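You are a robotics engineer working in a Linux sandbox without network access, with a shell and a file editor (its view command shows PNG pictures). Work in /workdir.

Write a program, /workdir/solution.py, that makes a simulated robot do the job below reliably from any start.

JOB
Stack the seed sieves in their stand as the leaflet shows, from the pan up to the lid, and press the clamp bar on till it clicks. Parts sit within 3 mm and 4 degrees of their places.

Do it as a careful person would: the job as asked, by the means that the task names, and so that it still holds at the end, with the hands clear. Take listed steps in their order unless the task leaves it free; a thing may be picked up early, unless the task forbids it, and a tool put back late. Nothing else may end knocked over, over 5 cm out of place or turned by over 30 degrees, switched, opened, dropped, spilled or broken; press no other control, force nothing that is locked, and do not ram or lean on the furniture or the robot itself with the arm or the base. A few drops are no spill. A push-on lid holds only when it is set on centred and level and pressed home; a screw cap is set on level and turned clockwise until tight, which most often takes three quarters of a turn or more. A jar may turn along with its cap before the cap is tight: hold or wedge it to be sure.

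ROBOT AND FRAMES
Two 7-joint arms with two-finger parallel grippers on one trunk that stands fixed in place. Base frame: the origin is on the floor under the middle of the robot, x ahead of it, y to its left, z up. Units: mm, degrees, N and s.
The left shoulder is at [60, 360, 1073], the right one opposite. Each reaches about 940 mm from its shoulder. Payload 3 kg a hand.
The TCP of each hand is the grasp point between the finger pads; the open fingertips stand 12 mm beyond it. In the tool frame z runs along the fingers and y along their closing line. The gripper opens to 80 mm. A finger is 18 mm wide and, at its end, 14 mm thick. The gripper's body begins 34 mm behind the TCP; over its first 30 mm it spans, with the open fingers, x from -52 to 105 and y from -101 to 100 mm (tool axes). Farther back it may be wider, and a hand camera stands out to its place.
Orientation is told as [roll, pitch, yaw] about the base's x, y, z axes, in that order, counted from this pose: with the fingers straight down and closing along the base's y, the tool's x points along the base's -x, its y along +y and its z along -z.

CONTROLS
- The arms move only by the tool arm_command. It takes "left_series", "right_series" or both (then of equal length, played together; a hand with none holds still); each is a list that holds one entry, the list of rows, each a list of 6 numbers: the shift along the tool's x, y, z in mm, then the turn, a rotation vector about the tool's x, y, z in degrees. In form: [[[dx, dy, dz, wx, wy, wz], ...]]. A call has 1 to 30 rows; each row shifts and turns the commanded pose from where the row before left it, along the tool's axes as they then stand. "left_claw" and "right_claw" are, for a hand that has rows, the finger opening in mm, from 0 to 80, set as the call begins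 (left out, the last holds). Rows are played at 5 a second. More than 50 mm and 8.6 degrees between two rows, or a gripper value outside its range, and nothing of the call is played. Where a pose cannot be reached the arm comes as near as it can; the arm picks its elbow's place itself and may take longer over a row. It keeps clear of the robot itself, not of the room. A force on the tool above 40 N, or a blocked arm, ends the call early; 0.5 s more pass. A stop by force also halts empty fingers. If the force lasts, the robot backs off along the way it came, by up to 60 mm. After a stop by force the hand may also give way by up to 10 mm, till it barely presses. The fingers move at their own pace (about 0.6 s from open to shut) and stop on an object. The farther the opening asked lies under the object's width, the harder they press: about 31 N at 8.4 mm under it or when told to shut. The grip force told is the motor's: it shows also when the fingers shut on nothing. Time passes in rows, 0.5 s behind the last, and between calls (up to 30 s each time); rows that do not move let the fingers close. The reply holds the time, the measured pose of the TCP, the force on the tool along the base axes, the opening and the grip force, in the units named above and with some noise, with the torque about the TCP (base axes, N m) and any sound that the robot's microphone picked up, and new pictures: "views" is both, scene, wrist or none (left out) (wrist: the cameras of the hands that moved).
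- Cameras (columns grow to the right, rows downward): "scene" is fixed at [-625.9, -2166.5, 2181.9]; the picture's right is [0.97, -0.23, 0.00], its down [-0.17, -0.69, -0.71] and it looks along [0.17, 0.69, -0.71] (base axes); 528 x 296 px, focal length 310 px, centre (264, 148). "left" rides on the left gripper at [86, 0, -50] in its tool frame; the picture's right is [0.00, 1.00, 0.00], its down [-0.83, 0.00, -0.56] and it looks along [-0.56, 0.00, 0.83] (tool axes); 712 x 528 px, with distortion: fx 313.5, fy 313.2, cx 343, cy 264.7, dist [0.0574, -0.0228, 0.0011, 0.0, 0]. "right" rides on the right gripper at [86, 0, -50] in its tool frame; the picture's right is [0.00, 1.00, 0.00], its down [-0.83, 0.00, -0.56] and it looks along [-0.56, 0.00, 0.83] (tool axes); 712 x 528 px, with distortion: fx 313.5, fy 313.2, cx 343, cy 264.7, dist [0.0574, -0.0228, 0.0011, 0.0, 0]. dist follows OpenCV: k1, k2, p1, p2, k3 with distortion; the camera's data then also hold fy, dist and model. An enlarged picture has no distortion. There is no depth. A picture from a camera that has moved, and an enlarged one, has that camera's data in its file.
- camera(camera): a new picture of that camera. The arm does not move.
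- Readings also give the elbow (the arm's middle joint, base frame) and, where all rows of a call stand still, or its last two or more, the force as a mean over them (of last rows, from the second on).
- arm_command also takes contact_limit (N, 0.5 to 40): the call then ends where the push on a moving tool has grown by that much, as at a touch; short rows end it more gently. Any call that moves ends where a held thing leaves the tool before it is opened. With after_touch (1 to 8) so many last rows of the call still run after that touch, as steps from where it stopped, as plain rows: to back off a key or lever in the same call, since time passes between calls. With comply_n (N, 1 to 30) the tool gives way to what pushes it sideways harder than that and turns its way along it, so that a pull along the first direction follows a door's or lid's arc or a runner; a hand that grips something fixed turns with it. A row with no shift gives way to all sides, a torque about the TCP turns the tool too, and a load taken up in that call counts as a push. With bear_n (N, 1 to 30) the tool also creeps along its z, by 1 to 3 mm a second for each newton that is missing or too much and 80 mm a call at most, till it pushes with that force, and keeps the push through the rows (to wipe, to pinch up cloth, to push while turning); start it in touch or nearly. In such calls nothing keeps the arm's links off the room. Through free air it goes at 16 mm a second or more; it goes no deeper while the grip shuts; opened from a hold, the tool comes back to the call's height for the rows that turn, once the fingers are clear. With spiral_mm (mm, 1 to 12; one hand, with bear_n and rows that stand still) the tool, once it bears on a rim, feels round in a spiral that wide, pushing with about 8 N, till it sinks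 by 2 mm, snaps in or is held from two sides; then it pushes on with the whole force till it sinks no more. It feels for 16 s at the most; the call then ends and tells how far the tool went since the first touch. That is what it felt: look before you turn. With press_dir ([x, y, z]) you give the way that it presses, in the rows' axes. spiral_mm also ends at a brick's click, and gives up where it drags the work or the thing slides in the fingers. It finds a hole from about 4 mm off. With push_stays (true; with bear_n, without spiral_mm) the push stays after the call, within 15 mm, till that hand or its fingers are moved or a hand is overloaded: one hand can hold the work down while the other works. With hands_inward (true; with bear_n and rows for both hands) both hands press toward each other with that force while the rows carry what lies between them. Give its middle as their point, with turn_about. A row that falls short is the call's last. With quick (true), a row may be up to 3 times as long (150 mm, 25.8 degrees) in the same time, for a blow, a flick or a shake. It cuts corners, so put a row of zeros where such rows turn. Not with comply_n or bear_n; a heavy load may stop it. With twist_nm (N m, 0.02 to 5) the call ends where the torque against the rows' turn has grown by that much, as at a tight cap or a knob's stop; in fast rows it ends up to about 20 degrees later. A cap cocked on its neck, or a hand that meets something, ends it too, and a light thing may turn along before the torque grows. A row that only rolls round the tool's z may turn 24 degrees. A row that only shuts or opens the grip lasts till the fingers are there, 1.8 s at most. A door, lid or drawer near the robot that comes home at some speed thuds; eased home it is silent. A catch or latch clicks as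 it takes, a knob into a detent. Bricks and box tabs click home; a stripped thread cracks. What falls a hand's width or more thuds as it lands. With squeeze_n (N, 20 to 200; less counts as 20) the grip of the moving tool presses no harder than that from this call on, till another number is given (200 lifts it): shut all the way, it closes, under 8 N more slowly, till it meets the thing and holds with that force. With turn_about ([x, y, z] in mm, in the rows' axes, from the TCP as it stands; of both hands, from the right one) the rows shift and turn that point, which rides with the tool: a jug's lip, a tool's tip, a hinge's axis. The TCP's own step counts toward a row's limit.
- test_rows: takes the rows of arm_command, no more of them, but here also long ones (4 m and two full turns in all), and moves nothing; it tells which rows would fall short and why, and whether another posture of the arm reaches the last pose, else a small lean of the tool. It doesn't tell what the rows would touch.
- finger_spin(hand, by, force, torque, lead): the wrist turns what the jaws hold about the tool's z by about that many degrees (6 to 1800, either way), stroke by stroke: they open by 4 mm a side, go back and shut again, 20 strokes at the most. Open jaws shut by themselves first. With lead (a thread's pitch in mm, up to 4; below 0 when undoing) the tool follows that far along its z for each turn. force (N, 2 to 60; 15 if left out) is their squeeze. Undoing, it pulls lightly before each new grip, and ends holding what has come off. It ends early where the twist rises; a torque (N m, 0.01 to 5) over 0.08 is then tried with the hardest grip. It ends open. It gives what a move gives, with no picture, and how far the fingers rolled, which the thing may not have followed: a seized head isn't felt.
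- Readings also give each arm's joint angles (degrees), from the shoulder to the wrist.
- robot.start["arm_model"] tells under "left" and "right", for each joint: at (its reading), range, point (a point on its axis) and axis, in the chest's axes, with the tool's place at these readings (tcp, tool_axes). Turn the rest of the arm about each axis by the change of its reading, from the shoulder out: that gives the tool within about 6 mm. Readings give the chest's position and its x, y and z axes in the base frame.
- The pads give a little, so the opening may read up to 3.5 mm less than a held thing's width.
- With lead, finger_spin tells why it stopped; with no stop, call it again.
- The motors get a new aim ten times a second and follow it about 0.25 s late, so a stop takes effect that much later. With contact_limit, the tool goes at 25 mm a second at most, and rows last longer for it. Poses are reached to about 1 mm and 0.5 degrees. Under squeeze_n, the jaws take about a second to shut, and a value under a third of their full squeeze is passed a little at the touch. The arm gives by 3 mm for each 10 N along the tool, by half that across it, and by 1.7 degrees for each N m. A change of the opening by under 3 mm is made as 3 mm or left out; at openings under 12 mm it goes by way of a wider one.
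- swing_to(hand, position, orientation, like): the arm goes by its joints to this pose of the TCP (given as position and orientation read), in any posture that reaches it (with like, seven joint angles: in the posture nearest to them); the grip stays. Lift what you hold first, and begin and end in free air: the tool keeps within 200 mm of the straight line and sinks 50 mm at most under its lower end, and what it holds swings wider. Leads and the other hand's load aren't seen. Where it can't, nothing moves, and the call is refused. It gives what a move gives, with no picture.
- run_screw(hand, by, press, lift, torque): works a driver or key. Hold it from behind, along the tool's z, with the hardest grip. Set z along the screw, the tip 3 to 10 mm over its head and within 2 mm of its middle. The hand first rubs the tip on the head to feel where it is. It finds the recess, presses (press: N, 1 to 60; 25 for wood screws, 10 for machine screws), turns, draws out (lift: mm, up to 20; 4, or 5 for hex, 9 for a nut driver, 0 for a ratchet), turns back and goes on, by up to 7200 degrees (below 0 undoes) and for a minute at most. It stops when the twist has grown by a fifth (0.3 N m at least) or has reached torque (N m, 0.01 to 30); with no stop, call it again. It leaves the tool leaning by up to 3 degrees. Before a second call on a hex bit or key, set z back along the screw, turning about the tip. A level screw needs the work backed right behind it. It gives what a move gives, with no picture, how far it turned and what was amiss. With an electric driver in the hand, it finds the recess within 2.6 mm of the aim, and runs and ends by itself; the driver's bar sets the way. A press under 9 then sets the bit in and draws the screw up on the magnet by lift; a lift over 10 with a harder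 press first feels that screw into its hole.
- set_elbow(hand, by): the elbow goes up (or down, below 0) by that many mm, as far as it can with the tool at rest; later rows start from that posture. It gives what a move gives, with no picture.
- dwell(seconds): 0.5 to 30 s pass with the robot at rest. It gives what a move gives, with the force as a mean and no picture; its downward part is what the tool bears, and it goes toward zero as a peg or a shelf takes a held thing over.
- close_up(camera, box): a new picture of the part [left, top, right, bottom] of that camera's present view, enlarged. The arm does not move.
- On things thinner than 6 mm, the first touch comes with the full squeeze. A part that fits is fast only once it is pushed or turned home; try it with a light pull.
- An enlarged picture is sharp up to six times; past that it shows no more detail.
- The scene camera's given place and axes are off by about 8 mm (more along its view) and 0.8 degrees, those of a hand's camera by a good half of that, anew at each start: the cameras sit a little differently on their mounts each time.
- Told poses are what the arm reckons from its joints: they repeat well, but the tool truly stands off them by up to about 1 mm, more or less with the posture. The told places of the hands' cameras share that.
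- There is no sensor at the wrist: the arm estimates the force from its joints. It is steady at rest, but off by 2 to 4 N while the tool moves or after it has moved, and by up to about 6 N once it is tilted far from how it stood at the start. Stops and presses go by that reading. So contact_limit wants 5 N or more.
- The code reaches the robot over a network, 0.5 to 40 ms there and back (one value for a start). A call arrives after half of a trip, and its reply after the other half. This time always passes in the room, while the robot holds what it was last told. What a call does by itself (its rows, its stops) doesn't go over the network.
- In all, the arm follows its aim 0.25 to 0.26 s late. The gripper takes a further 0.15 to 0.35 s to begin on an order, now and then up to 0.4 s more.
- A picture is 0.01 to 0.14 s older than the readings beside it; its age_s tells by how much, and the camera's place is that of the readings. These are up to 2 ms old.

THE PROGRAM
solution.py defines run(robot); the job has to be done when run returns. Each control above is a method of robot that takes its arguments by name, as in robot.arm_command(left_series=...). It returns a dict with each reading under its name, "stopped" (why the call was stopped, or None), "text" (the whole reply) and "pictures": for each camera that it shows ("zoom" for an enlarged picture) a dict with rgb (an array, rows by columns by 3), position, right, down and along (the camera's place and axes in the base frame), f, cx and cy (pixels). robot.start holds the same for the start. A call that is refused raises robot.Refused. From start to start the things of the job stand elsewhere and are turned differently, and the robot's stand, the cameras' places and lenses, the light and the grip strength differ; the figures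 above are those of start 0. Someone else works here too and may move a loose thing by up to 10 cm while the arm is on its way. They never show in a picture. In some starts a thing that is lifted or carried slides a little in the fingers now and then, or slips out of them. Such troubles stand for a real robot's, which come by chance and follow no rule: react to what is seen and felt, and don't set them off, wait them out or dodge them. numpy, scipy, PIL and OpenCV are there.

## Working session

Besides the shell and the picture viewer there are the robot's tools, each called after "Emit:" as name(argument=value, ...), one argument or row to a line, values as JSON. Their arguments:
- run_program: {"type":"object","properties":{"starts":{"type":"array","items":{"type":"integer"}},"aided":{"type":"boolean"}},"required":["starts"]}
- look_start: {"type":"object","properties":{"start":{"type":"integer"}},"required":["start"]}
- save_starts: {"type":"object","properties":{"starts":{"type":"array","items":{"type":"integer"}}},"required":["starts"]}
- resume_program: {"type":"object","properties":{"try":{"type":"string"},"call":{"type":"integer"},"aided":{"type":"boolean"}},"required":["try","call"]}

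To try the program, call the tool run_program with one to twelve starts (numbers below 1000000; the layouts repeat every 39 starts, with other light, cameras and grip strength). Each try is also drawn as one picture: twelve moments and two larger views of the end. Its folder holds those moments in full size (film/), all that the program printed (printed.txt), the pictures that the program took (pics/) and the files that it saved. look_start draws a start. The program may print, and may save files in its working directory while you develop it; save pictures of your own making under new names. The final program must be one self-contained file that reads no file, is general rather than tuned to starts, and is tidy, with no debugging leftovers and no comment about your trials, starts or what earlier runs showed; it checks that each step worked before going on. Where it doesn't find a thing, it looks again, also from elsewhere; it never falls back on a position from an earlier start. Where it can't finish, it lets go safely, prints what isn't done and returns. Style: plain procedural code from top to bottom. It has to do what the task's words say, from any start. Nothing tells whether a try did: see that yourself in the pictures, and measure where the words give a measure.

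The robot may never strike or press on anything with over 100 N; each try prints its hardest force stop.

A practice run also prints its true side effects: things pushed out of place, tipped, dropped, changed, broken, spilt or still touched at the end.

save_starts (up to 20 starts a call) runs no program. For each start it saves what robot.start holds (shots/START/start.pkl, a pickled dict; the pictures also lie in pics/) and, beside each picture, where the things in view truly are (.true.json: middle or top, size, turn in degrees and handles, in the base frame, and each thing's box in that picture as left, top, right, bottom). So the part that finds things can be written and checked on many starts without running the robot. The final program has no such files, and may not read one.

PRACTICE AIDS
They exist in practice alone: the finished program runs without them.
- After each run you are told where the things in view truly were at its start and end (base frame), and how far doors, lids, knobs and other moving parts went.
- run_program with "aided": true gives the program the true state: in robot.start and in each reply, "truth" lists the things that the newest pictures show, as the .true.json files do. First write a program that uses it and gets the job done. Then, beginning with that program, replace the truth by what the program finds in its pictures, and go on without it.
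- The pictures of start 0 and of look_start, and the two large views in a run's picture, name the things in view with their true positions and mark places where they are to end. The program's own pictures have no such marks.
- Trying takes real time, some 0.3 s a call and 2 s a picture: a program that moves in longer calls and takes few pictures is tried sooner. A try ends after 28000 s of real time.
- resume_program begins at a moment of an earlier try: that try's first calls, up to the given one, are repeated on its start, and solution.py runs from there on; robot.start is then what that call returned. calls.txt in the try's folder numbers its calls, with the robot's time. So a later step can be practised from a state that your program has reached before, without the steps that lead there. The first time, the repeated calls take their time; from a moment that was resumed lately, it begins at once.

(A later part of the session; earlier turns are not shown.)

```bash
cd /workdir && cat src/c_fit.py; ls runs | sed 's/.*start//' | sort -n | uniq | tr '\n' ' '
```

```text
# ---------------------------------------------------------------- fitting outlines

def arc(channel, radius, z, middle=0.0, half=180.0, sense=1, x=0.0):
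    """An edge: its map, its points, and their tangents; the map falls off to the right of the tangent."""
    count = int(half * radius / 150) + 8
    angles = middle + half * np.linspace(-1, 1, count, endpoint=False) + half / count
    return channel, heading(angles) * radius + [x, 0, z], heading(angles + 90) * sense


def sides(channel, size, eye):
    """The edges of a box against what lies behind it; with no eye, those of its top."""
    edges = []
    for quarter in range(4):
        out, along = heading(90.0 * quarter), heading(90.0 * quarter + 90)
        depth, length = size[quarter % 2] / 2, size[1 - quarter % 2] / 2 - 4
        z = 0.0 if eye is not None and eye @ out > depth else size[2]
        steps = np.linspace(-length, length, int(length / 4) + 5)[:, None]
        edges.append((channel, out * depth + along * steps + UP * z, along + 0 * steps))
    return edges


def silhouette(drums, eye):
    """Points and tangents along the edge of a round part against what lies behind it."""
    ahead = unit(UP * HEIGHT / 2 - eye)
    right = unit(cross(ahead, np.eye(3)[np.argmin(np.abs(ahead))]))

    def flat(points):
        local = (points - eye) @ np.array([right, cross(ahead, right), ahead]).T
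        return (local[:, :2] / local[:, 2:]).astype(np.float32)

    loops = [rim[cv2.convexHull(flat(rim), clockwise=True, returnPoints=False).ravel()] for rim in map(rims, drums)]
    found = []
    for loop in loops:
        chords = np.roll(loop, -1, axis=0) - loop
        lengths = np.linalg.norm(flat(loop + chords) - flat(loop), axis=1)
        marks = np.arange(0, lengths.sum(), 2.7 / np.linalg.norm(eye))
        piece = np.searchsorted(np.cumsum(lengths), marks, side="right")
        points = loop[piece] + chords[piece] * (1 - (np.cumsum(lengths)[piece] - marks) / lengths[piece])[:, None]
        others = [flat(other) for other in loops if other is not loop]
        found += [(point, unit(chord)) for point, chord, spot in zip(points, chords[piece], flat(points).tolist())
                  if all(cv2.pointPolygonTest(other, spot, False) < 0 for other in others)]
    return np.transpose(found, (1, 0, 2))


def outline(name, eye, level):
    """The edges of a thing in its own frame, as seen from eye. The shading of its rims counts only if it is level."""
    if name == "bar":
        holes = [arc("shine", 4.7, BAR[2], sense=-1, x=x) for x in (POST_OFFSET, -POST_OFFSET)]
        return sides("grey", BAR, eye) + sides("shine", BAR, None) + holes
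    if name == "bar on edge":
        return sides("grey", BAR_ON_EDGE, eye) + sides("shine", BAR_ON_EDGE, None)
    if name in ("stand", "base"):
        ring = [arc("shine", 32.5, 20.0), arc("shine", 27.7, 20.0, sense=-1)]
        return sides("grey", BASE, eye) + (ring if name == "stand" else [])
    toward = bearing(eye)
    half = np.degrees(np.arccos(min(1.0, RADIUS / np.hypot(eye[0], eye[1]))))
    channel = {"pan": "light", "footed pan": "light", "lid": "dark"}.get(name, name)
    if name == "footed pan":
        edges = [arc("shine", 32.5, 0.0, toward, half), arc(channel, RADIUS, HEIGHT, toward + 180, 180 - half)]
    else:
        points, tangents = silhouette(DRUMS[name], eye)
        edges = [(channel, points[k::2], tangents[k::2]) for k in (0, 1)]
    if level and name == "lid" and 0.2 < eye[2] / np.hypot(eye[0], eye[1]) < 1.1:
        edges += [arc("shine", RADIUS - 0.3, 8.7, toward, half - 20)]
    if level and name != "lid" and np.linalg.norm(eye) < 200 and eye[2] > HEIGHT + 15:
        edges += [arc("shine", RADIUS, HEIGHT, toward, half), arc("shine", RADIUS - 1.6, HEIGHT, sense=-1)]
    return edges


def find_edges(view, edges, centre, axes, window):
    """For each point of the edges: its pixel, its normal, and how far out and how strong the nearest edge is."""
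    steps = np.arange(-window - 1.0, window + 1.1, 0.5)
    found = []
    for channel, points, tangents in edges:
        pixels = project(view, centre + points @ axes.T)
        along = project(view, centre + (points + 0.1 * tangents) @ axes.T) - pixels
        along /= np.linalg.norm(along, axis=1, keepdims=True) + 1e-9
        normals = along[:, ::-1] * [-1, 1]
        lines = pixels[:, None] + normals[:, None] * steps[:, None]
        profile = sum(sample(view["maps"][channel], lines + along[:, None] * k) for k in (-1.5, 0, 1.5)) / 3
        free = sample(view["maps"]["free"], lines) > 0.99
        drop = np.maximum(profile[:, :-4] - profile[:, 4:], 0) * free[:, :-4] * free[:, 4:]
        offsets = steps[2:-2]
        peak = np.argmax(drop * np.exp(-0.5 * (offsets / window) ** 2), axis=1)
        rgb = sample(view["maps"]["rgb"], lines)
        at_peak = (np.abs(offsets - offsets[peak][:, None]) < 1.6) & (drop > 0)
        weight = np.sum((rgb[:, :-4] - rgb[:, 4:]) ** 2, -1) ** 2 * at_peak
        strength = ramp(drop[np.arange(len(peak)), peak], *((0.03, 0.12) if channel == "shine" else (0.1, 0.35)))
        found.append((pixels, normals, weight @ offsets / (weight.sum(1) + 1e-9), strength, free[:, len(steps) // 2]))
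    return [np.concatenate(column) for column in zip(*found)]


def fit(view, name, centre, axes, slack):
    """Fit a thing's outline to a view, starting at a pose.

    slack tells how far off the pose may be, along and about the thing's own axes.
    Gives the pose, and the share of the visible outline that lies on an edge.
    """
    eye = (camera_pose(view)[0] - centre) @ axes
    edges = outline(name, eye, slack[3] < 10)
    points = np.concatenate([edge[1] for edge in edges])
    slack = np.append(np.maximum(slack, 1e-3), 0.7)
    change = np.zeros(7)

    def moved(by):
        return centre + axes @ by[:3], axes @ turned(by[3:6])

    window = np.clip(2 * slack[:3].max() * view["picture"]["f"] / np.linalg.norm(eye), 4, 45)
    for _ in range(7):
        pixels, normals, offsets, strength, seen = find_edges(view, edges, *moved(change), round(window))
        slopes = np.ones((len(points), 7))
        for k in range(6):
            middle, frame = moved(change + 0.1 * np.eye(7)[k])
            slopes[:, k] = np.sum((project(view, middle + points @ frame.T) - pixels) * normals, axis=1) / 0.1
        offsets -= change[6]
        step = np.zeros(7)
        for scale in np.geomspace(window, max(window / 4, 1.0), 5):
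            weight = strength / (1 + ((offsets - slopes @ step) / scale) ** 2) ** 2 / scale ** 2
            step = np.linalg.solve(slopes.T * weight @ slopes + np.diag(slack ** -2.0),
                                   slopes.T @ (weight * offsets) - change / slack ** 2)
        change += step
        window = max(window * 0.55, 3)
    parts = np.concatenate([np.full(len(edge[1]), 1 / len(edge[1]) / len(edges)) for edge in edges])
    quality = parts @ (strength * (np.abs(offsets - slopes @ step) < 1.5)) / max(parts @ seen, 0.5)
    return *moved(change), quality


def fit_upright(view, name, place, slack):
    """Fit a thing that stands level."""
    free_yaw = 0 if name in STACK else slack / 2
    centre, axes, quality = fit(view, name, place["centre"], turned(UP * (place["yaw"] or 0)),
                                [slack, slack, min(slack, 4), 0, 0, free_yaw])
    return {"centre": centre, "yaw": bearing(axes[:, 0]) if free_yaw else place["yaw"]}, quality


def fit_any_way(views, name, place, raised):
    """Fit a part that rests on the table, or on something up to a height. Gives its pose and how well it fits.

    Unless it fits well upright, it is tried leaning, on its side and upside down.
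    """
    ways = heading(np.arange(0.0, 360.0, 30.0))
    starts = [([0.0, 0, 0], lift, 0, 1.15) for lift in np.arange(0.0, raised + 1, 7.0)]
    if name == "bar":
        starts += [([0.0, tilt, 0], 0, 12, 1.0) for tilt in (10, -10)]
    else:
        starts += [(20 * way, 0, 9, 1.1) for way in ways]
        starts += [((140 if name == "lid" else 90) * way, 0, 12, 1.0) for way in ways]
        starts += [([180.0, 0, 0], 0, 12, 1.0 if name == "lid" else 0.85)]
    spot, fits = place["centre"] + axes_of(place) @ waist(name), []
    for turn, lift, sway, odds in starts:
        axes = turned(UP * (place["yaw"] or 0)) @ turned(turn)
        centre, merit = resting(name, spot, axes) + UP * lift, 0.0
        for k, view in enumerate(views):
            up, slack = axes[:, 2], [8, 8, 8 if sway else 4, sway, sway, 4 * (name == "bar")]
            centre, axes, quality = fit(view, name, centre, axes, slack)
            gap = centre[2] - resting(name, spot, axes)[2]
            doubt = ramp(max(-gap, gap - raised), 2.5, 15) + (k > 0) * np.linalg.norm(axes[:, 2] - up) / 2
            merit += (odds * quality - doubt) / len(views)
        fits.append((centre, axes, merit))
        if fits[0][2] > 0.9:
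            break
    return max(fits, key=lambda found: found[2])


def blank_out(view, name, centre, axes):
    """Keep later fits from using the pixels that a part covers."""
    for points in [hull_points(name)] if name == "bar" else map(rims, DRUMS[name]):
        pixels = project(view, centre + (points + np.sign(points) * [0.7, 0.7, 0]) @ axes.T)
        cv2.fillConvexPoly(view["maps"]["free"], cv2.convexHull(pixels.astype(np.int32)), 0)


def wall_marks(view, name, centre, axes):
    """For each degree round a sieve's wall: above 0 where the view shows label, below 0 where bare wall."""
    out = heading(np.arange(360.0)) @ axes.T
    wall = centre + RADIUS * out[:, None] + np.array([15.0, 17.0, 19.5, 25.5])[:, None] * axes[:, 2]
    ray = camera_pose(view)[0] - wall[:, 1]
    detail = view["picture"]["f"] * np.sum(ray * out, axis=1) / np.sum(ray * ray, axis=1)
    own, grey, free = [sample(view["maps"][channel], project(view, wall)) for channel in (name, "grey", "free")]
    clear = ramp(own[:, 3], 0.1, 0.4) * free[:, 0] * ramp(detail, 0.08, 0.2)
    return clear * detail ** 2 * np.mean((1 - own + grey) / 2 - own, axis=1, where=np.arange(4) < 3)


def label_of(marks):
    """The likeliest direction of the label."""
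    within, around = [uniform_filter1d(marks, width, mode="wrap") for width in (LABEL_ARC + 1, 2 * LABEL_ARC)]
    return float(np.argmax(within + 0.02 * around))


def sight_of(view, place, fitted):
    """What a view tells about a place, in the camera's own frame."""
    eye, axes = camera_pose(view)
    return {"hand": view["hand"], "camera": camera_pose(dict(view, mount=np.zeros(6))), "place": place,
            "ray": (fitted["centre"] - eye) @ axes, "yaw": fitted["yaw"]}


def adjust(mounts, sights):
    """Correct the cameras' mounts and the places that were sighted, so that all sights agree."""
    places = list({id(sight["place"]): sight["place"] for sight in sights}.values())
    column = {id(place): 12 + 2 * k for k, place in enumerate(places)}
    rows, sums = np.zeros((len(sights), 3, 12 + 2 * len(places))), np.zeros((len(sights), 3))
    for k, sight in enumerate(sights):
        (eye, axes), ray, place = sight["camera"], sight["ray"], sight["place"]
        first, spot, reach = 6 * list(SIDE).index(sight["hand"]), column[id(place)], np.linalg.norm(ray)
        lengthwise = np.outer(ray, ray) / reach ** 2
        trust = (np.eye(3) - lengthwise) / (0.2 + reach / 200) + lengthwise / (0.5 + reach ** 2 / 15000)
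        rows[k, :, first:first + 6] = trust @ np.hstack([np.eye(3), np.radians(np.cross(np.eye(3), ray)).T])
        rows[k, :, spot:spot + 2] = -trust @ axes.T[:, :2]
        sums[k] = trust @ ((place["centre"] - eye) @ axes - ray)
    prior = np.diag(np.append([5, 5, 8, 0.5, 0.5, 0.5] * 2, [100] * 2 * len(places)) ** -2.0)
    weight = np.ones(len(sights))
    for _ in range(12):
        values = np.linalg.solve(np.einsum("k,kia,kib->ab", weight, rows, rows) + prior,
                                 np.einsum("k,kia,ki->a", weight, rows, sums))
        weight = 1 / (1 + np.sum((rows @ values - sums) ** 2, axis=1) / 4)
    for k, hand in enumerate(SIDE):
        mounts[hand][:] = values[6 * k:6 * k + 6]
    for place in places:
        place["centre"][:2] += values[column[id(place)]:][:2]


def confirm(views, name, place, slack):
    """The sights of a thing that stands at a place, if more than one view shows it there. Corrects the place's yaw."""
    fits = [(view, *fit_upright(view, name, place, slack)) for view in views]
    sights = [sight_of(view, place, fitted) for view, fitted, quality in fits if quality > 0.6]
    if len(sights) < 2 or place["score"] < 0.1:
        return []
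    if place["yaw"] is not None:
        place["yaw"] += np.median([wrap(sight["yaw"] - place["yaw"]) for sight in sights])
    return sights


def locate(job, views, names, slack):
    """Find the leaflet and other things in a set of views. Gives their places, and the new sights.

    No thing is sought where another has been found. If no likely place is confirmed, they take turns as a doubtful one.
    """
    leaflet = find_leaflet(views)
    local = (GRID - leaflet["centre"][:2]) @ axes_of(leaflet)[:2, :2]
    area = np.any(np.abs(local) > np.array(LEAFLET[:2]) / 2 + 2 * CELL, axis=-1)
    places, new = {"leaflet": leaflet}, []
    for name in names:
        likely = search(views, name, area)
        places[name] = dict(likely[len(job["moves"]) % len(likely)], doubtful=True)
        for place in likely:
            sights = confirm(views, name, place, slack)
            if sights:
                places[name], new = place, new + sights
                area &= np.linalg.norm(GRID - place["centre"][:2], axis=-1) > RADIUS * (name in STACK)
                break
    adjust(job["mounts"], job["sights"] + new)
    return places, new

0 1 15 31 39 42 47 49 52 60 62 64 71 73 75 77 78 79 80 81 82 83 84 85 86 87 88 89 90 91 92 93 94 95 96 97 98 99 100 101 102 103 104 105 106 107 108 109 110 111 112 113 114 115 116 117 118 119 120 121 122 123 124 125 128 151 155 157 158 159 161 165 166 167 171 174 176 179 183 184 189 190 195 199 201 202 207 208 210 218 240 246 273 274 275 276 277 278 279 280 281 282 283 284 285 286 287 288 289 291 292 293 294 295 296 297 298 299 300 301 302 303 304 305 306 307 308 309 310 311 323 324 329 340 350 390 391 393 395 396 400 404 410 411 415 421 424 432 434 439 440 441 442 450 460 462 463 466 467 1000 2001 3002 4003 5004 6005 7006 8007 9008 10009 11010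 12011 
```

Emit:
run_program(
  starts=[500,504,508,512,516,520,524,528,532,536],
)

```text
start 500: the program ran to its end; ended at 653 s after 286 calls; force stops 0; side effects: none; picture: runs/048_start500/film.png
truly, at the start (base frame, mm): sieve stand middle [520.0, 22.0, 832.0], turned 87.0 degrees; seed pan middle [638.0, 42.0, 753.0], turned -174.0 degrees; blue sieve middle [636.0, -48.0, 753.0], turned 40.0 degrees; green sieve middle [296.0, -117.0, 753.0], turned 97.0 degrees; yellow sieve middle [745.0, -144.0, 753.0], turned -78.0 degrees; orange sieve middle [485.0, -150.0, 753.0], turned 82.0 degrees; red sieve middle [772.0, 55.0, 753.0], turned -120.0 degrees; sieve lid middle [540.0, 168.0, 753.0], turned -140.0 degrees; clamp bar middle [414.0, 19.0, 746.0], turned 110.0 degrees; leaflet middle [517.0, -323.0, 873.0], turned -174.0 degrees
truly, at the end (base frame, mm): sieve stand middle [520.0, 22.0, 832.0], turned 87.0 degrees; seed pan middle [520.0, 22.0, 767.0], turned 176.0 degrees; blue sieve middle [520.0, 22.0, 788.0], turned -92.0 degrees; green sieve middle [520.0, 22.0, 809.0], turned -92.0 degrees; yellow sieve middle [521.0, 22.0, 830.0], turned -93.0 degrees; orange sieve middle [521.0, 22.0, 851.0], turned -93.0 degrees; red sieve middle [520.0, 22.0, 872.0], turned -94.0 degrees; sieve lid middle [521.0, 21.0, 893.0], turned -141.0 degrees; clamp bar middle [520.0, 22.0, 913.0], turned 87.0 degrees
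The sieves are stacked and the bar has clicked home.

start 504: the program ran to its end; ended at 554 s after 262 calls; force stops 1, the hardest at 40 N; side effects: none; picture: runs/048_start504/film.png
truly, at the start (base frame, mm): sieve stand middle [646.0, -14.0, 832.0], turned -164.0 degrees; seed pan middle [570.0, -192.0, 753.0], turned -92.0 degrees; blue sieve middle [806.0, 56.0, 753.0], turned -65.0 degrees; green sieve middle [436.0, -58.0, 753.0], turned -119.0 degrees; yellow sieve middle [705.0, 134.0, 753.0], turned -146.0 degrees; orange sieve middle [767.0, 260.0, 753.0], turned -66.0 degrees; red sieve middle [642.0, 210.0, 753.0], turned -52.0 degrees; sieve lid middle [552.0, 88.0, 753.0], turned -172.0 degrees; clamp bar middle [673.0, -200.0, 746.0], turned 39.0 degrees
truly, at the end (base frame, mm): sieve stand middle [646.0, -14.0, 832.0], turned -164.0 degrees; seed pan middle [646.0, -15.0, 767.0], turned -90.0 degrees; blue sieve middle [647.0, -15.0, 788.0], turned -163.0 degrees; green sieve middle [647.0, -15.0, 809.0], turned -163.0 degrees; yellow sieve middle [647.0, -15.0, 830.0], turned -163.0 degrees; orange sieve middle [647.0, -15.0, 851.0], turned -163.0 degrees; red sieve middle [647.0, -15.0, 872.0], turned -163.0 degrees; sieve lid middle [647.0, -14.0, 893.0], turned -172.0 degrees; clamp bar middle [646.0, -14.0, 913.0], turned 16.0 degrees
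The sieves are stacked and the bar has clicked home.

start 508: the program ran to its end; ended at 665 s after 286 calls; force stops 0; side effects: none; picture: runs/048_start508/film.png
truly, at the start (base frame, mm): sieve stand middle [525.0, -7.0, 832.0], turned -180.0 degrees; seed pan middle [496.0, 125.0, 753.0], turned -140.0 degrees; blue sieve middle [675.0, 87.0, 753.0], turned 180.0 degrees; green sieve middle [593.0, 145.0, 753.0], turned -107.0 degrees; yellow sieve middle [859.0, 17.0, 753.0], turned 10.0 degrees; orange sieve middle [756.0, -93.0, 753.0], turned -114.0 degrees; red sieve middle [773.0, 128.0, 753.0], turned 122.0 degrees; sieve lid middle [693.0, 5.0, 753.0], turned -160.0 degrees; clamp bar middle [388.0, 13.0, 746.0], turned -100.0 degrees; leaflet middle [596.0, -312.0, 873.0], turned 172.0 degrees
truly, at the end (base frame, mm): sieve stand middle [525.0, -7.0, 832.0], turned -180.0 degrees; seed pan middle [525.0, -7.0, 767.0], turned -143.0 degrees; blue sieve middle [525.0, -7.0, 788.0], turned -179.0 degrees; green sieve middle [525.0, -8.0, 809.0], turned 180.0 degrees; yellow sieve middle [525.0, -7.0, 830.0], turned -180.0 degrees; orange sieve middle [525.0, -8.0, 851.0], turned -179.0 degrees; red sieve middle [525.0, -7.0, 872.0], turned -179.0 degrees; sieve lid middle [526.0, -8.0, 893.0], turned -179.0 degrees; clamp bar middle [525.0, -7.0, 913.0], turned 1.0 degrees
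red: it slipped out of the fingers
The sieves are stacked and the bar has clicked home.

start 512: the program ran to its end; ended at 776 s after 313 calls; force stops 0; side effects: none; picture: runs/048_start512/film.png
truly, at the start (base frame, mm): sieve stand middle [505.0, 19.0, 832.0], turned 175.0 degrees; seed pan middle [344.0, -53.0, 753.0], turned 23.0 degrees; blue sieve middle [782.0, 108.0, 753.0], turned -69.0 degrees; green sieve middle [491.0, -135.0, 753.0], turned -147.0 degrees; yellow sieve middle [880.0, -89.0, 753.0], turned -97.0 degrees; orange sieve middle [584.0, 130.0, 753.0], turned -70.0 degrees; red sieve middle [668.0, 28.0, 753.0], turned -150.0 degrees; clamp bar middle [651.0, -141.0, 746.0], turned 16.0 degrees; leaflet middle [632.0, -311.0, 873.0], turned -174.0 degrees
truly, at the end (base frame, mm): sieve stand middle [505.0, 19.0, 832.0], turned 175.0 degrees; seed pan middle [506.0, 20.0, 767.0], turned 21.0 degrees; blue sieve middle [505.0, 20.0, 788.0], turned -4.0 degrees; green sieve middle [505.0, 20.0, 809.0], turned -5.0 degrees; yellow sieve middle [505.0, 21.0, 830.0], turned -5.0 degrees; orange sieve middle [505.0, 20.0, 851.0], turned -5.0 degrees; red sieve middle [505.0, 20.0, 872.0], turned -5.0 degrees; sieve lid middle [505.0, 20.0, 893.0], turned 105.0 degrees; clamp bar middle [505.0, 19.0, 913.0], turned -5.0 degrees
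blue: it slipped out of the fingers
The sieves are stacked and the bar has clicked home.

start 516: the program ran to its end; ended at 773 s after 338 calls; force stops 0; side effects: none; picture: runs/048_start516/film.png
truly, at the start (base frame, mm): sieve stand middle [556.0, -125.0, 832.0], turned 169.0 degrees; seed pan middle [298.0, -1.0, 753.0], turned 160.0 degrees; blue sieve middle [409.0, 35.0, 753.0], turned -8.0 degrees; green sieve middle [361.0, -240.0, 753.0], turned -98.0 degrees; yellow sieve middle [734.0, -182.0, 753.0], turned 174.0 degrees; orange sieve middle [778.0, 82.0, 753.0], turned -129.0 degrees; red sieve middle [797.0, -92.0, 753.0], turned -122.0 degrees; sieve lid middle [649.0, 16.0, 753.0], turned -162.0 degrees; clamp bar middle [518.0, -229.0, 746.0], turned -10.0 degrees; leaflet middle [525.0, -418.0, 873.0], turned 176.0 degrees
truly, at the end (base frame, mm): sieve stand middle [556.0, -125.0, 832.0], turned 169.0 degrees; seed pan middle [556.0, -125.0, 767.0], turned 162.0 degrees; blue sieve middle [557.0, -125.0, 788.0], turned -11.0 degrees; green sieve middle [557.0, -126.0, 809.0], turned -11.0 degrees; yellow sieve middle [557.0, -125.0, 830.0], turned -10.0 degrees; orange sieve middle [557.0, -126.0, 851.0], turned -11.0 degrees; red sieve middle [556.0, -125.0, 872.0], turned -10.0 degrees; sieve lid middle [556.0, -125.0, 893.0], turned -161.0 degrees; clamp bar middle [556.0, -125.0, 913.0], turned -11.0 degrees
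yellow: it slipped out of the fingers
yellow: it slipped out of the fingers
lid: it slipped out of the fingers
The sieves are stacked and the bar has clicked home.

start 520: the program ran to its end; ended at 677 s after 265 calls; force stops 0; side effects: none; picture: runs/048_start520/film.png
truly, at the start (base frame, mm): sieve stand middle [694.0, -176.0, 832.0], turned -1.0 degrees; seed pan middle [296.0, -140.0, 753.0], turned 106.0 degrees; blue sieve middle [798.0, 81.0, 753.0], turned -99.0 degrees; green sieve middle [709.0, 71.0, 753.0], turned -149.0 degrees; yellow sieve middle [754.0, -33.0, 753.0], turned 156.0 degrees; orange sieve middle [556.0, -6.0, 753.0], turned -145.0 degrees; red sieve middle [871.0, -28.0, 753.0], turned -120.0 degrees; sieve lid middle [348.0, 54.0, 753.0], turned 67.0 degrees; clamp bar middle [424.0, -142.0, 746.0], turned 76.0 degrees; leaflet middle [536.0, -366.0, 873.0], turned -179.0 degrees
truly, at the end (base frame, mm): sieve stand middle [694.0, -176.0, 832.0], turned -1.0 degrees; seed pan middle [695.0, -175.0, 767.0], turned 107.0 degrees; blue sieve middle [695.0, -176.0, 788.0], turned 179.0 degrees; green sieve middle [696.0, -176.0, 809.0], turned 178.0 degrees; yellow sieve middle [695.0, -176.0, 830.0], turned 178.0 degrees; orange sieve middle [694.0, -177.0, 851.0], turned 179.0 degrees; red sieve middle [695.0, -176.0, 872.0], turned 179.0 degrees; sieve lid middle [695.0, -176.0, 893.0], turned 67.0 degrees; clamp bar middle [694.0, -176.0, 913.0], turned -1.0 degrees
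yellow: it is not where it was
The sieves are stacked and the bar has clicked home.

start 524: the program ran to its end; ended at 598 s after 250 calls; force stops 0; side effects: none; picture: runs/048_start524/film.png
truly, at the start (base frame, mm): sieve stand middle [513.0, -17.0, 832.0], turned -173.0 degrees; seed pan middle [349.0, 41.0, 753.0], turned 78.0 degrees; blue sieve middle [596.0, 121.0, 753.0], turned -141.0 degrees; green sieve middle [313.0, 140.0, 753.0], turned 34.0 degrees; yellow sieve middle [859.0, 16.0, 753.0], turned 25.0 degrees; orange sieve middle [657.0, 22.0, 753.0], turned -16.0 degrees; red sieve middle [725.0, -84.0, 753.0], turned 113.0 degrees; sieve lid middle [464.0, 156.0, 753.0], turned -151.0 degrees; clamp bar middle [303.0, -120.0, 746.0], turned 130.0 degrees; leaflet middle [611.0, -286.0, 873.0], turned 176.0 degrees
truly, at the end (base frame, mm): sieve stand middle [513.0, -17.0, 832.0], turned -173.0 degrees; seed pan middle [513.0, -17.0, 767.0], turned 78.0 degrees; blue sieve middle [513.0, -16.0, 788.0], turned -173.0 degrees; green sieve middle [513.0, -17.0, 809.0], turned -172.0 degrees; yellow sieve middle [514.0, -17.0, 830.0], turned -172.0 degrees; orange sieve middle [514.0, -17.0, 851.0], turned -173.0 degrees; red sieve middle [513.0, -17.0, 872.0], turned -173.0 degrees; sieve lid middle [514.0, -17.0, 893.0], turned -148.0 degrees; clamp bar middle [513.0, -17.0, 913.0], turned -173.0 degrees
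orange: it slipped out of the fingers
The sieves are stacked and the bar has clicked home.

start 528: the program ran to its end; ended at 654 s after 267 calls; force stops 0; side effects: none; picture: runs/048_start528/film.png
truly, at the start (base frame, mm): sieve stand middle [576.0, -19.0, 832.0], turned -133.0 degrees; seed pan middle [382.0, 105.0, 753.0], turned -171.0 degrees; blue sieve middle [758.0, -107.0, 753.0], turned -166.0 degrees; green sieve middle [372.0, -41.0, 753.0], turned 13.0 degrees; yellow sieve middle [819.0, 81.0, 753.0], turned -126.0 degrees; orange sieve middle [646.0, 132.0, 753.0], turned 62.0 degrees; red sieve middle [876.0, -42.0, 753.0], turned -123.0 degrees; sieve lid middle [496.0, 151.0, 753.0], turned 43.0 degrees; clamp bar middle [455.0, -4.0, 746.0], turned -87.0 degrees; leaflet middle [537.0, -338.0, 873.0], turned 170.0 degrees
truly, at the end (base frame, mm): sieve stand middle [576.0, -19.0, 832.0], turned -133.0 degrees; seed pan middle [576.0, -19.0, 767.0], turned -172.0 degrees; blue sieve middle [576.0, -19.0, 788.0], turned -132.0 degrees; green sieve middle [575.0, -19.0, 809.0], turned -132.0 degrees; yellow sieve middle [576.0, -19.0, 830.0], turned -134.0 degrees; orange sieve middle [576.0, -19.0, 851.0], turned -133.0 degrees; red sieve middle [576.0, -19.0, 872.0], turned -133.0 degrees; sieve lid middle [576.0, -20.0, 893.0], turned 43.0 degrees; clamp bar middle [576.0, -19.0, 913.0], turned -133.0 degrees
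orange: it is not where it was
The sieves are stacked and the bar has clicked home.

start 532: the program ran to its end; ended at 531 s after 246 calls; force stops 0; side effects: none; picture: runs/048_start532/film.png
truly, at the start (base frame, mm): sieve stand middle [773.0, -93.0, 832.0], turned 173.0 degrees; seed pan middle [668.0, 45.0, 753.0], turned 149.0 degrees; blue sieve middle [465.0, 88.0, 753.0], turned 14.0 degrees; green sieve middle [258.0, 23.0, 753.0], turned -76.0 degrees; yellow sieve middle [771.0, 85.0, 753.0], turned 126.0 degrees; orange sieve middle [557.0, 33.0, 753.0], turned 83.0 degrees; red sieve middle [679.0, 146.0, 753.0], turned -96.0 degrees; sieve lid middle [360.0, 49.0, 753.0], turned 119.0 degrees; clamp bar middle [516.0, -105.0, 746.0], turned -161.0 degrees; leaflet middle [627.0, -281.0, 873.0], turned 177.0 degrees
truly, at the end (base frame, mm): sieve stand middle [773.0, -93.0, 832.0], turned 173.0 degrees; seed pan middle [773.0, -93.0, 767.0], turned 149.0 degrees; blue sieve middle [773.0, -93.0, 788.0], turned -6.0 degrees; green sieve middle [774.0, -94.0, 809.0], turned -6.0 degrees; yellow sieve middle [774.0, -93.0, 830.0], turned -6.0 degrees; orange sieve middle [774.0, -93.0, 851.0], turned -7.0 degrees; red sieve middle [774.0, -94.0, 872.0], turned -6.0 degrees; sieve lid middle [774.0, -93.0, 893.0], turned 119.0 degrees; clamp bar middle [773.0, -93.0, 913.0], turned 174.0 degrees
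The sieves are stacked and the bar has clicked home.

start 536: the program ran to its end; ended at 586 s after 270 calls; force stops 0; side effects: none; picture: runs/048_start536/film.png
truly, at the start (base frame, mm): sieve stand middle [506.0, -38.0, 832.0], turned 83.0 degrees; seed pan middle [370.0, -67.0, 753.0], turned 143.0 degrees; blue sieve middle [672.0, 138.0, 753.0], turned -159.0 degrees; green sieve middle [376.0, 62.0, 753.0], turned 70.0 degrees; yellow sieve middle [642.0, -107.0, 753.0], turned 164.0 degrees; orange sieve middle [799.0, 111.0, 753.0], turned -125.0 degrees; red sieve middle [814.0, -82.0, 753.0], turned 137.0 degrees; sieve lid middle [640.0, -13.0, 753.0], turned -142.0 degrees; clamp bar middle [271.0, -119.0, 746.0], turned -88.0 degrees; leaflet middle [633.0, -293.0, 873.0], turned -179.0 degrees
truly, at the end (base frame, mm): sieve stand middle [506.0, -38.0, 832.0], turned 83.0 degrees; seed pan middle [506.0, -39.0, 767.0], turned 143.0 degrees; blue sieve middle [506.0, -38.0, 788.0], turned -97.0 degrees; green sieve middle [506.0, -38.0, 809.0], turned -97.0 degrees; yellow sieve middle [506.0, -38.0, 830.0], turned -97.0 degrees; orange sieve middle [506.0, -39.0, 851.0], turned -97.0 degrees; red sieve middle [507.0, -39.0, 872.0], turned -97.0 degrees; sieve lid middle [506.0, -38.0, 893.0], turned -142.0 degrees; clamp bar middle [506.0, -38.0, 913.0], turned -98.0 degrees
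red: it slipped out of the fingers
The sieves are stacked and the bar has clicked home.
```

```bash
cd /workdir && md5sum solution.py && for d in runs/048*; do echo "== $d"; cat $d/printed.txt; done
```

```text
c21bd21bbff30f271b860341ad809e2e  solution.py
== runs/048_start500
The sieves are stacked and the bar has clicked home.
== runs/048_start504
The sieves are stacked and the bar has clicked home.
== runs/048_start508
red: it slipped out of the fingers
The sieves are stacked and the bar has clicked home.
== runs/048_start512
blue: it slipped out of the fingers
The sieves are stacked and the bar has clicked home.
== runs/048_start516
yellow: it slipped out of the fingers
yellow: it slipped out of the fingers
lid: it slipped out of the fingers
The sieves are stacked and the bar has clicked home.
== runs/048_start520
yellow: it is not where it was
The sieves are stacked and the bar has clicked home.
== runs/048_start524
orange: it slipped out of the fingers
The sieves are stacked and the bar has clicked home.
== runs/048_start528
orange: it is not where it was
The sieves are stacked and the bar has clicked home.
== runs/048_start532
The sieves are stacked and the bar has clicked home.
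== runs/048_start536
red: it slipped out of the fingers
The sieves are stacked and the bar has clicked home.
```

View /workdir/runs/048_start516/film.png

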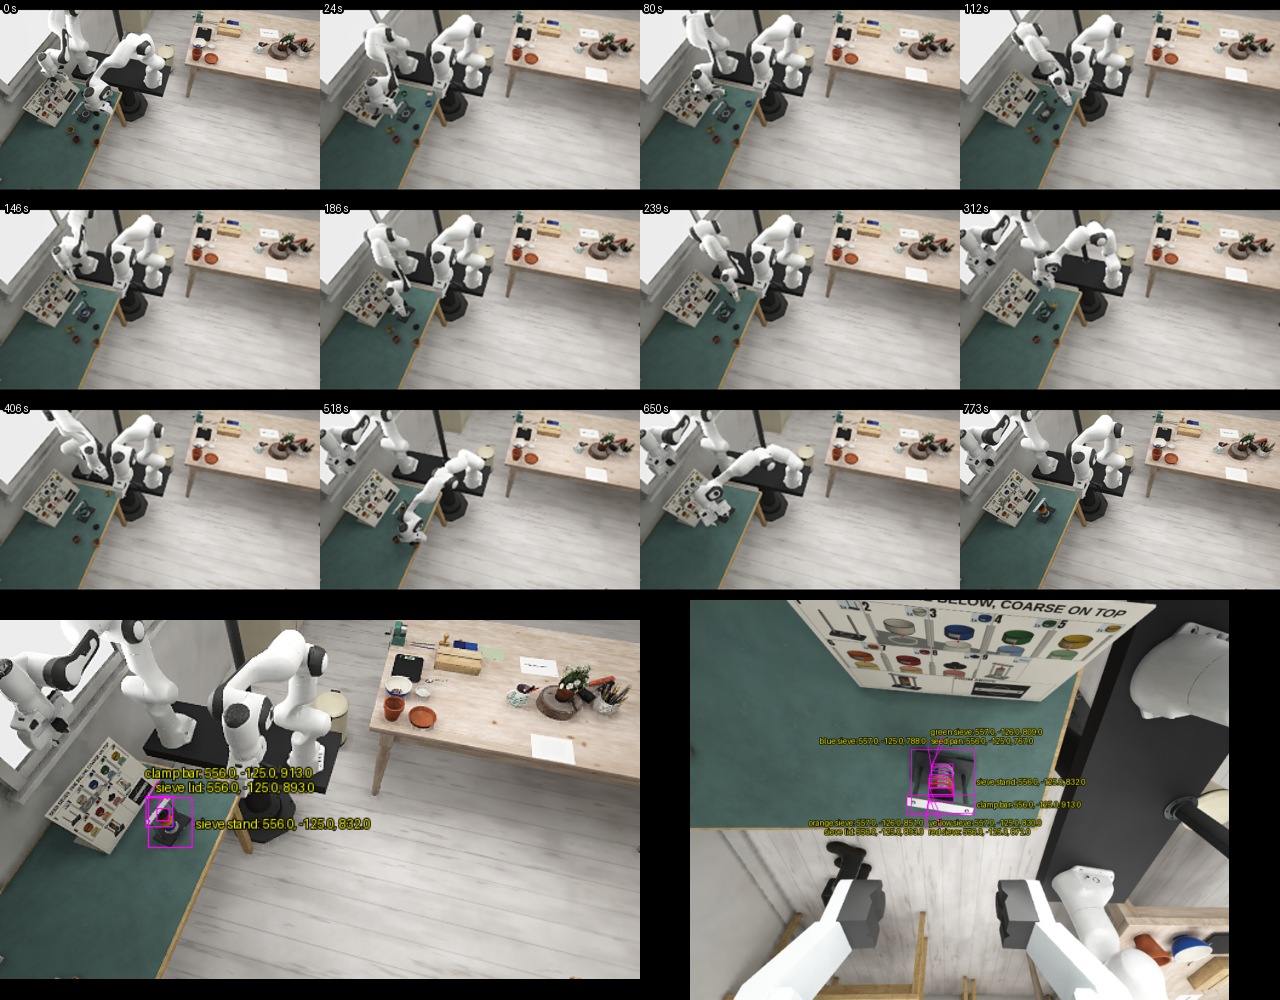

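```bash
cd /workdir && ls runs/048_start504 && tail -22 runs/048_start504/calls.txt | cut -c1-260; grep -n -i "stop\|force" runs/048_start504/calls.txt | cut -c1-200 | tail
```

```text
calls.txt
film
film.png
pics
printed.txt
solution.py
241 518.4 s camera
242 520.9 s arm_command
243 522.5 s arm_command
244 522.5 s camera
245 524.0 s arm_command
246 527.0 s arm_command
247 528.9 s swing_to
248 531.0 s arm_command
249 531.7 s arm_command
250 531.7 s camera
251 534.0 s arm_command
252 534.0 s camera
253 535.1 s arm_command
254 535.8 s arm_command
255 536.6 s arm_command
256 537.3 s arm_command
257 540.6 s arm_command
258 546.1 s arm_command
259 547.7 s arm_command
260 548.8 s arm_command
261 549.9 s arm_command
262 553.9 s swing_to
```

Emit:
run_program(
  starts=[546,550,553,560,562,565,568,570,573,576],
)

```text
start 546: the program ran to its end; ended at 850 s after 345 calls; force stops 0; side effects: none; picture: runs/049_start546/film.png
truly, at the start (base frame, mm): sieve stand middle [797.0, -87.0, 832.0], turned -12.0 degrees; seed pan middle [725.0, -237.0, 753.0], turned -8.0 degrees; blue sieve middle [614.0, 112.0, 753.0], turned -47.0 degrees; green sieve middle [727.0, 34.0, 753.0], turned -103.0 degrees; yellow sieve middle [642.0, 202.0, 753.0], turned -9.0 degrees; orange sieve middle [633.0, 7.0, 753.0], turned 81.0 degrees; red sieve middle [630.0, -142.0, 753.0], turned 138.0 degrees; sieve lid middle [678.0, -348.0, 753.0], turned 83.0 degrees; clamp bar middle [844.0, -258.0, 746.0], turned 99.0 degrees
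truly, at the end (base frame, mm): sieve stand middle [797.0, -87.0, 832.0], turned -12.0 degrees; seed pan middle [798.0, -87.0, 767.0], turned -17.0 degrees; blue sieve middle [798.0, -87.0, 788.0], turned -12.0 degrees; green sieve middle [797.0, -86.0, 809.0], turned -12.0 degrees; yellow sieve middle [797.0, -86.0, 830.0], turned -12.0 degrees; orange sieve middle [798.0, -87.0, 851.0], turned -13.0 degrees; red sieve middle [797.0, -86.0, 872.0], turned -12.0 degrees; sieve lid middle [797.0, -87.0, 893.0], turned 82.0 degrees; clamp bar middle [797.0, -87.0, 913.0], turned 168.0 degrees
green: it is not where it was
green: it slipped out of the fingers
lid: it slipped out of the fingers
The sieves are stacked and the bar has clicked home.

start 550: the program ran to its end; ended at 588 s after 255 calls; force stops 0; side effects: none; picture: runs/049_start550/film.png
truly, at the start (base frame, mm): sieve stand middle [610.0, -65.0, 832.0], turned 175.0 degrees; seed pan middle [445.0, -30.0, 753.0], turned -98.0 degrees; blue sieve middle [548.0, -176.0, 753.0], turned -153.0 degrees; green sieve middle [652.0, -198.0, 753.0], turned 108.0 degrees; yellow sieve middle [787.0, -29.0, 753.0], turned 61.0 degrees; orange sieve middle [798.0, -135.0, 753.0], turned -89.0 degrees; red sieve middle [799.0, 73.0, 753.0], turned 68.0 degrees; sieve lid middle [526.0, 39.0, 753.0], turned -177.0 degrees; clamp bar middle [399.0, -114.0, 746.0], turned -20.0 degrees; leaflet middle [577.0, -381.0, 873.0], turned 171.0 degrees
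truly, at the end (base frame, mm): sieve stand middle [610.0, -65.0, 832.0], turned 175.0 degrees; seed pan middle [611.0, -65.0, 767.0], turned -100.0 degrees; blue sieve middle [611.0, -65.0, 788.0], turned -5.0 degrees; green sieve middle [610.0, -65.0, 809.0], turned -4.0 degrees; yellow sieve middle [610.0, -64.0, 830.0], turned -4.0 degrees; orange sieve middle [610.0, -65.0, 851.0], turned -4.0 degrees; red sieve middle [610.0, -65.0, 872.0], turned -5.0 degrees; sieve lid middle [610.0, -65.0, 893.0], turned -177.0 degrees; clamp bar middle [610.0, -65.0, 913.0], turned -5.0 degrees
orange: it slipped out of the fingers
The sieves are stacked and the bar has clicked home.

start 553: the program ran to its end; ended at 549 s after 245 calls; force stops 0; side effects: none; picture: runs/049_start553/film.png
truly, at the start (base frame, mm): sieve stand middle [441.0, 77.0, 832.0], turned -78.0 degrees; seed pan middle [304.0, 10.0, 753.0], turned 31.0 degrees; blue sieve middle [630.0, 148.0, 753.0], turned 62.0 degrees; green sieve middle [365.0, -105.0, 753.0], turned 84.0 degrees; yellow sieve middle [833.0, -49.0, 753.0], turned 58.0 degrees; orange sieve middle [663.0, -100.0, 753.0], turned -135.0 degrees; red sieve middle [762.0, 48.0, 753.0], turned 92.0 degrees; sieve lid middle [485.0, -115.0, 753.0], turned 39.0 degrees; clamp bar middle [564.0, 10.0, 746.0], turned -96.0 degrees; leaflet middle [638.0, -297.0, 873.0], turned 177.0 degrees
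truly, at the end (base frame, mm): sieve stand middle [441.0, 77.0, 832.0], turned -78.0 degrees; seed pan middle [441.0, 77.0, 767.0], turned 36.0 degrees; blue sieve middle [440.0, 77.0, 788.0], turned -79.0 degrees; green sieve middle [441.0, 77.0, 809.0], turned -78.0 degrees; yellow sieve middle [441.0, 78.0, 830.0], turned -77.0 degrees; orange sieve middle [441.0, 77.0, 851.0], turned -78.0 degrees; red sieve middle [440.0, 76.0, 872.0], turned -78.0 degrees; sieve lid middle [441.0, 77.0, 893.0], turned 39.0 degrees; clamp bar middle [441.0, 77.0, 913.0], turned -78.0 degrees
The sieves are stacked and the bar has clicked home.

start 560: the program ran to its end; ended at 612 s after 264 calls; force stops 0; side effects: none; picture: runs/049_start560/film.png
truly, at the start (base frame, mm): sieve stand middle [537.0, -11.0, 832.0], turned -177.0 degrees; seed pan middle [509.0, 112.0, 753.0], turned 77.0 degrees; blue sieve middle [718.0, 3.0, 753.0], turned 58.0 degrees; green sieve middle [496.0, -137.0, 753.0], turned -96.0 degrees; yellow sieve middle [827.0, -47.0, 753.0], turned -103.0 degrees; orange sieve middle [398.0, -148.0, 753.0], turned -14.0 degrees; red sieve middle [718.0, 157.0, 753.0], turned 27.0 degrees; sieve lid middle [588.0, -133.0, 753.0], turned 17.0 degrees; clamp bar middle [339.0, -21.0, 746.0], turned -44.0 degrees; leaflet middle [504.0, -336.0, 873.0], turned 179.0 degrees
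truly, at the end (base frame, mm): sieve stand middle [537.0, -11.0, 832.0], turned -177.0 degrees; seed pan middle [538.0, -11.0, 767.0], turned 78.0 degrees; blue sieve middle [538.0, -11.0, 788.0], turned -177.0 degrees; green sieve middle [538.0, -12.0, 809.0], turned -177.0 degrees; yellow sieve middle [538.0, -12.0, 830.0], turned -176.0 degrees; orange sieve middle [537.0, -12.0, 851.0], turned -177.0 degrees; red sieve middle [537.0, -12.0, 872.0], turned -177.0 degrees; sieve lid middle [538.0, -12.0, 893.0], turned 17.0 degrees; clamp bar middle [537.0, -11.0, 913.0], turned 3.0 degrees
blue: it is not where it was
The sieves are stacked and the bar has clicked home.

start 562: the program ran to its end; ended at 623 s after 272 calls; force stops 0; side effects: none; picture: runs/049_start562/film.png
truly, at the start (base frame, mm): sieve stand middle [524.0, -7.0, 832.0], turned 173.0 degrees; seed pan middle [338.0, 72.0, 753.0], turned -85.0 degrees; blue sieve middle [854.0, 76.0, 753.0], turned 113.0 degrees; green sieve middle [430.0, 141.0, 753.0], turned -34.0 degrees; yellow sieve middle [630.0, 137.0, 753.0], turned -96.0 degrees; orange sieve middle [527.0, -154.0, 753.0], turned -24.0 degrees; red sieve middle [680.0, -30.0, 753.0], turned 19.0 degrees; sieve lid middle [648.0, -142.0, 753.0], turned -103.0 degrees; clamp bar middle [386.0, -122.0, 746.0], turned -174.0 degrees; leaflet middle [509.0, -335.0, 873.0], turned -175.0 degrees
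truly, at the end (base frame, mm): sieve stand middle [524.0, -7.0, 832.0], turned 173.0 degrees; seed pan middle [524.0, -7.0, 767.0], turned -85.0 degrees; blue sieve middle [524.0, -7.0, 788.0], turned -7.0 degrees; green sieve middle [525.0, -7.0, 809.0], turned -7.0 degrees; yellow sieve middle [525.0, -7.0, 830.0], turned -7.0 degrees; orange sieve middle [524.0, -7.0, 851.0], turned -8.0 degrees; red sieve middle [524.0, -7.0, 872.0], turned -7.0 degrees; sieve lid middle [524.0, -7.0, 893.0], turned -102.0 degrees; clamp bar middle [524.0, -7.0, 913.0], turned 173.0 degrees
yellow: it is not where it was
The sieves are stacked and the bar has clicked home.

start 565: the program ran to its end; ended at 586 s after 251 calls; force stops 0; side effects: none; picture: runs/049_start565/film.png
truly, at the start (base frame, mm): sieve stand middle [527.0, 9.0, 832.0], turned 167.0 degrees; seed pan middle [319.0, -136.0, 753.0], turned 106.0 degrees; blue sieve middle [752.0, 35.0, 753.0], turned -11.0 degrees; green sieve middle [327.0, 87.0, 753.0], turned 64.0 degrees; yellow sieve middle [854.0, 92.0, 753.0], turned -91.0 degrees; orange sieve middle [676.0, -69.0, 753.0], turned -60.0 degrees; red sieve middle [774.0, -88.0, 753.0], turned -117.0 degrees; sieve lid middle [534.0, 157.0, 753.0], turned -37.0 degrees; clamp bar middle [455.0, -113.0, 746.0], turned -164.0 degrees; leaflet middle [654.0, -311.0, 873.0], turned 166.0 degrees
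truly, at the end (base frame, mm): sieve stand middle [527.0, 9.0, 832.0], turned 167.0 degrees; seed pan middle [528.0, 9.0, 767.0], turned 105.0 degrees; blue sieve middle [528.0, 9.0, 788.0], turned -13.0 degrees; green sieve middle [528.0, 9.0, 809.0], turned -13.0 degrees; yellow sieve middle [528.0, 9.0, 830.0], turned -13.0 degrees; orange sieve middle [528.0, 8.0, 851.0], turned -14.0 degrees; red sieve middle [527.0, 9.0, 872.0], turned -14.0 degrees; sieve lid middle [527.0, 9.0, 893.0], turned -37.0 degrees; clamp bar middle [527.0, 9.0, 913.0], turned -13.0 degrees
The sieves are stacked and the bar has clicked home.

start 568: the program ran to its end; ended at 609 s after 268 calls; force stops 0; side effects: none; picture: runs/049_start568/film.png
truly, at the start (base frame, mm): sieve stand middle [556.0, 6.0, 832.0], turned -16.0 degrees; seed pan middle [560.0, 141.0, 753.0], turned -95.0 degrees; blue sieve middle [719.0, -111.0, 753.0], turned 96.0 degrees; yellow sieve middle [731.0, -13.0, 753.0], turned -169.0 degrees; orange sieve middle [681.0, 143.0, 753.0], turned -70.0 degrees; red sieve middle [836.0, 62.0, 753.0], turned -70.0 degrees; sieve lid middle [355.0, -50.0, 753.0], turned -164.0 degrees; clamp bar middle [499.0, -142.0, 746.0], turned 3.0 degrees; leaflet middle [545.0, -339.0, 873.0], turned 170.0 degrees
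truly, at the end (base frame, mm): sieve stand middle [556.0, 6.0, 832.0], turned -16.0 degrees; seed pan middle [556.0, 6.0, 767.0], turned -94.0 degrees; blue sieve middle [556.0, 7.0, 788.0], turned -16.0 degrees; green sieve middle [556.0, 6.0, 809.0], turned -15.0 degrees; yellow sieve middle [556.0, 6.0, 830.0], turned -15.0 degrees; orange sieve middle [556.0, 7.0, 851.0], turned -15.0 degrees; red sieve middle [556.0, 7.0, 872.0], turned -15.0 degrees; sieve lid middle [556.0, 7.0, 893.0], turned -163.0 degrees; clamp bar middle [556.0, 6.0, 913.0], turned -15.0 degrees
The sieves are stacked and the bar has clicked home.

start 570: the program ran to its end; ended at 541 s after 243 calls; force stops 0; side effects: none; picture: runs/049_start570/film.png
truly, at the start (base frame, mm): sieve stand middle [525.0, -23.0, 832.0], turned 3.0 degrees; seed pan middle [341.0, 99.0, 753.0], turned -146.0 degrees; blue sieve middle [679.0, 102.0, 753.0], turned 153.0 degrees; green sieve middle [441.0, 109.0, 753.0], turned -130.0 degrees; yellow sieve middle [785.0, 84.0, 753.0], turned -160.0 degrees; orange sieve middle [659.0, -15.0, 753.0], turned 175.0 degrees; red sieve middle [652.0, -134.0, 753.0], turned -59.0 degrees; sieve lid middle [514.0, -138.0, 753.0], turned 26.0 degrees; clamp bar middle [381.0, -142.0, 746.0], turned -8.0 degrees; leaflet middle [554.0, -317.0, 873.0], turned -176.0 degrees
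truly, at the end (base frame, mm): sieve stand middle [525.0, -23.0, 832.0], turned 3.0 degrees; seed pan middle [525.0, -23.0, 767.0], turned -146.0 degrees; blue sieve middle [526.0, -23.0, 788.0], turned -177.0 degrees; green sieve middle [526.0, -23.0, 809.0], turned -177.0 degrees; yellow sieve middle [526.0, -23.0, 830.0], turned -178.0 degrees; orange sieve middle [526.0, -24.0, 851.0], turned -178.0 degrees; red sieve middle [526.0, -23.0, 872.0], turned -178.0 degrees; sieve lid middle [525.0, -23.0, 893.0], turned 27.0 degrees; clamp bar middle [525.0, -23.0, 913.0], turned 3.0 degrees
The sieves are stacked and the bar has clicked home.

start 573: the program ran to its end; ended at 607 s after 266 calls; force stops 1, the hardest at 40 N; side effects: none; picture: runs/049_start573/film.png
truly, at the start (base frame, mm): sieve stand middle [574.0, 28.0, 832.0], turned -8.0 degrees; blue sieve middle [598.0, -154.0, 753.0], turned -135.0 degrees; green sieve middle [717.0, 120.0, 753.0], turned 66.0 degrees; yellow sieve middle [756.0, -144.0, 753.0], turned 25.0 degrees; orange sieve middle [599.0, 143.0, 753.0], turned -37.0 degrees; red sieve middle [791.0, 22.0, 753.0], turned -102.0 degrees; clamp bar middle [344.0, -94.0, 746.0], turned -170.0 degrees; leaflet middle [565.0, -337.0, 873.0], turned -174.0 degrees
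truly, at the end (base frame, mm): sieve stand middle [574.0, 28.0, 832.0], turned -8.0 degrees; seed pan middle [574.0, 29.0, 767.0], turned 77.0 degrees; blue sieve middle [574.0, 28.0, 788.0], turned -8.0 degrees; green sieve middle [575.0, 29.0, 809.0], turned -8.0 degrees; yellow sieve middle [574.0, 29.0, 830.0], turned -7.0 degrees; orange sieve middle [575.0, 30.0, 851.0], turned -8.0 degrees; red sieve middle [575.0, 29.0, 872.0], turned -7.0 degrees; sieve lid middle [574.0, 29.0, 893.0], turned -14.0 degrees; clamp bar middle [574.0, 28.0, 913.0], turned 172.0 degrees
green: it is not where it was
red: it slipped out of the fingers
The sieves are stacked and the bar has clicked home.

start 576: the program ran to its end; ended at 722 s after 301 calls; force stops 0; side effects: none; picture: runs/049_start576/film.png
truly, at the start (base frame, mm): sieve stand middle [561.0, -97.0, 832.0], turned -179.0 degrees; seed pan middle [709.0, 42.0, 753.0], turned -149.0 degrees; blue sieve middle [647.0, -229.0, 753.0], turned -176.0 degrees; green sieve middle [356.0, 41.0, 753.0], turned -54.0 degrees; yellow sieve middle [852.0, 34.0, 753.0], turned 140.0 degrees; orange sieve middle [846.0, -162.0, 753.0], turned 161.0 degrees; red sieve middle [729.0, -132.0, 753.0], turned 93.0 degrees; sieve lid middle [503.0, 32.0, 753.0], turned 37.0 degrees; clamp bar middle [386.0, -209.0, 746.0], turned -7.0 degrees; leaflet middle [545.0, -416.0, 873.0], turned 180.0 degrees
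truly, at the end (base frame, mm): sieve stand middle [561.0, -97.0, 832.0], turned -179.0 degrees; seed pan middle [560.0, -97.0, 767.0], turned -154.0 degrees; blue sieve middle [560.0, -97.0, 788.0], turned -179.0 degrees; green sieve middle [560.0, -97.0, 809.0], turned -180.0 degrees; yellow sieve middle [561.0, -97.0, 830.0], turned -179.0 degrees; orange sieve middle [560.0, -96.0, 851.0], turned -180.0 degrees; red sieve middle [560.0, -97.0, 872.0], turned -179.0 degrees; sieve lid middle [559.0, -97.0, 893.0], turned 39.0 degrees; clamp bar middle [561.0, -97.0, 913.0], turned 1.0 degrees
orange: it slipped out of the fingers
The sieves are stacked and the bar has clicked home.
```

```bash
cd /workdir && md5sum solution.py
```

```text
c21bd21bbff30f271b860341ad809e2e  solution.py
```

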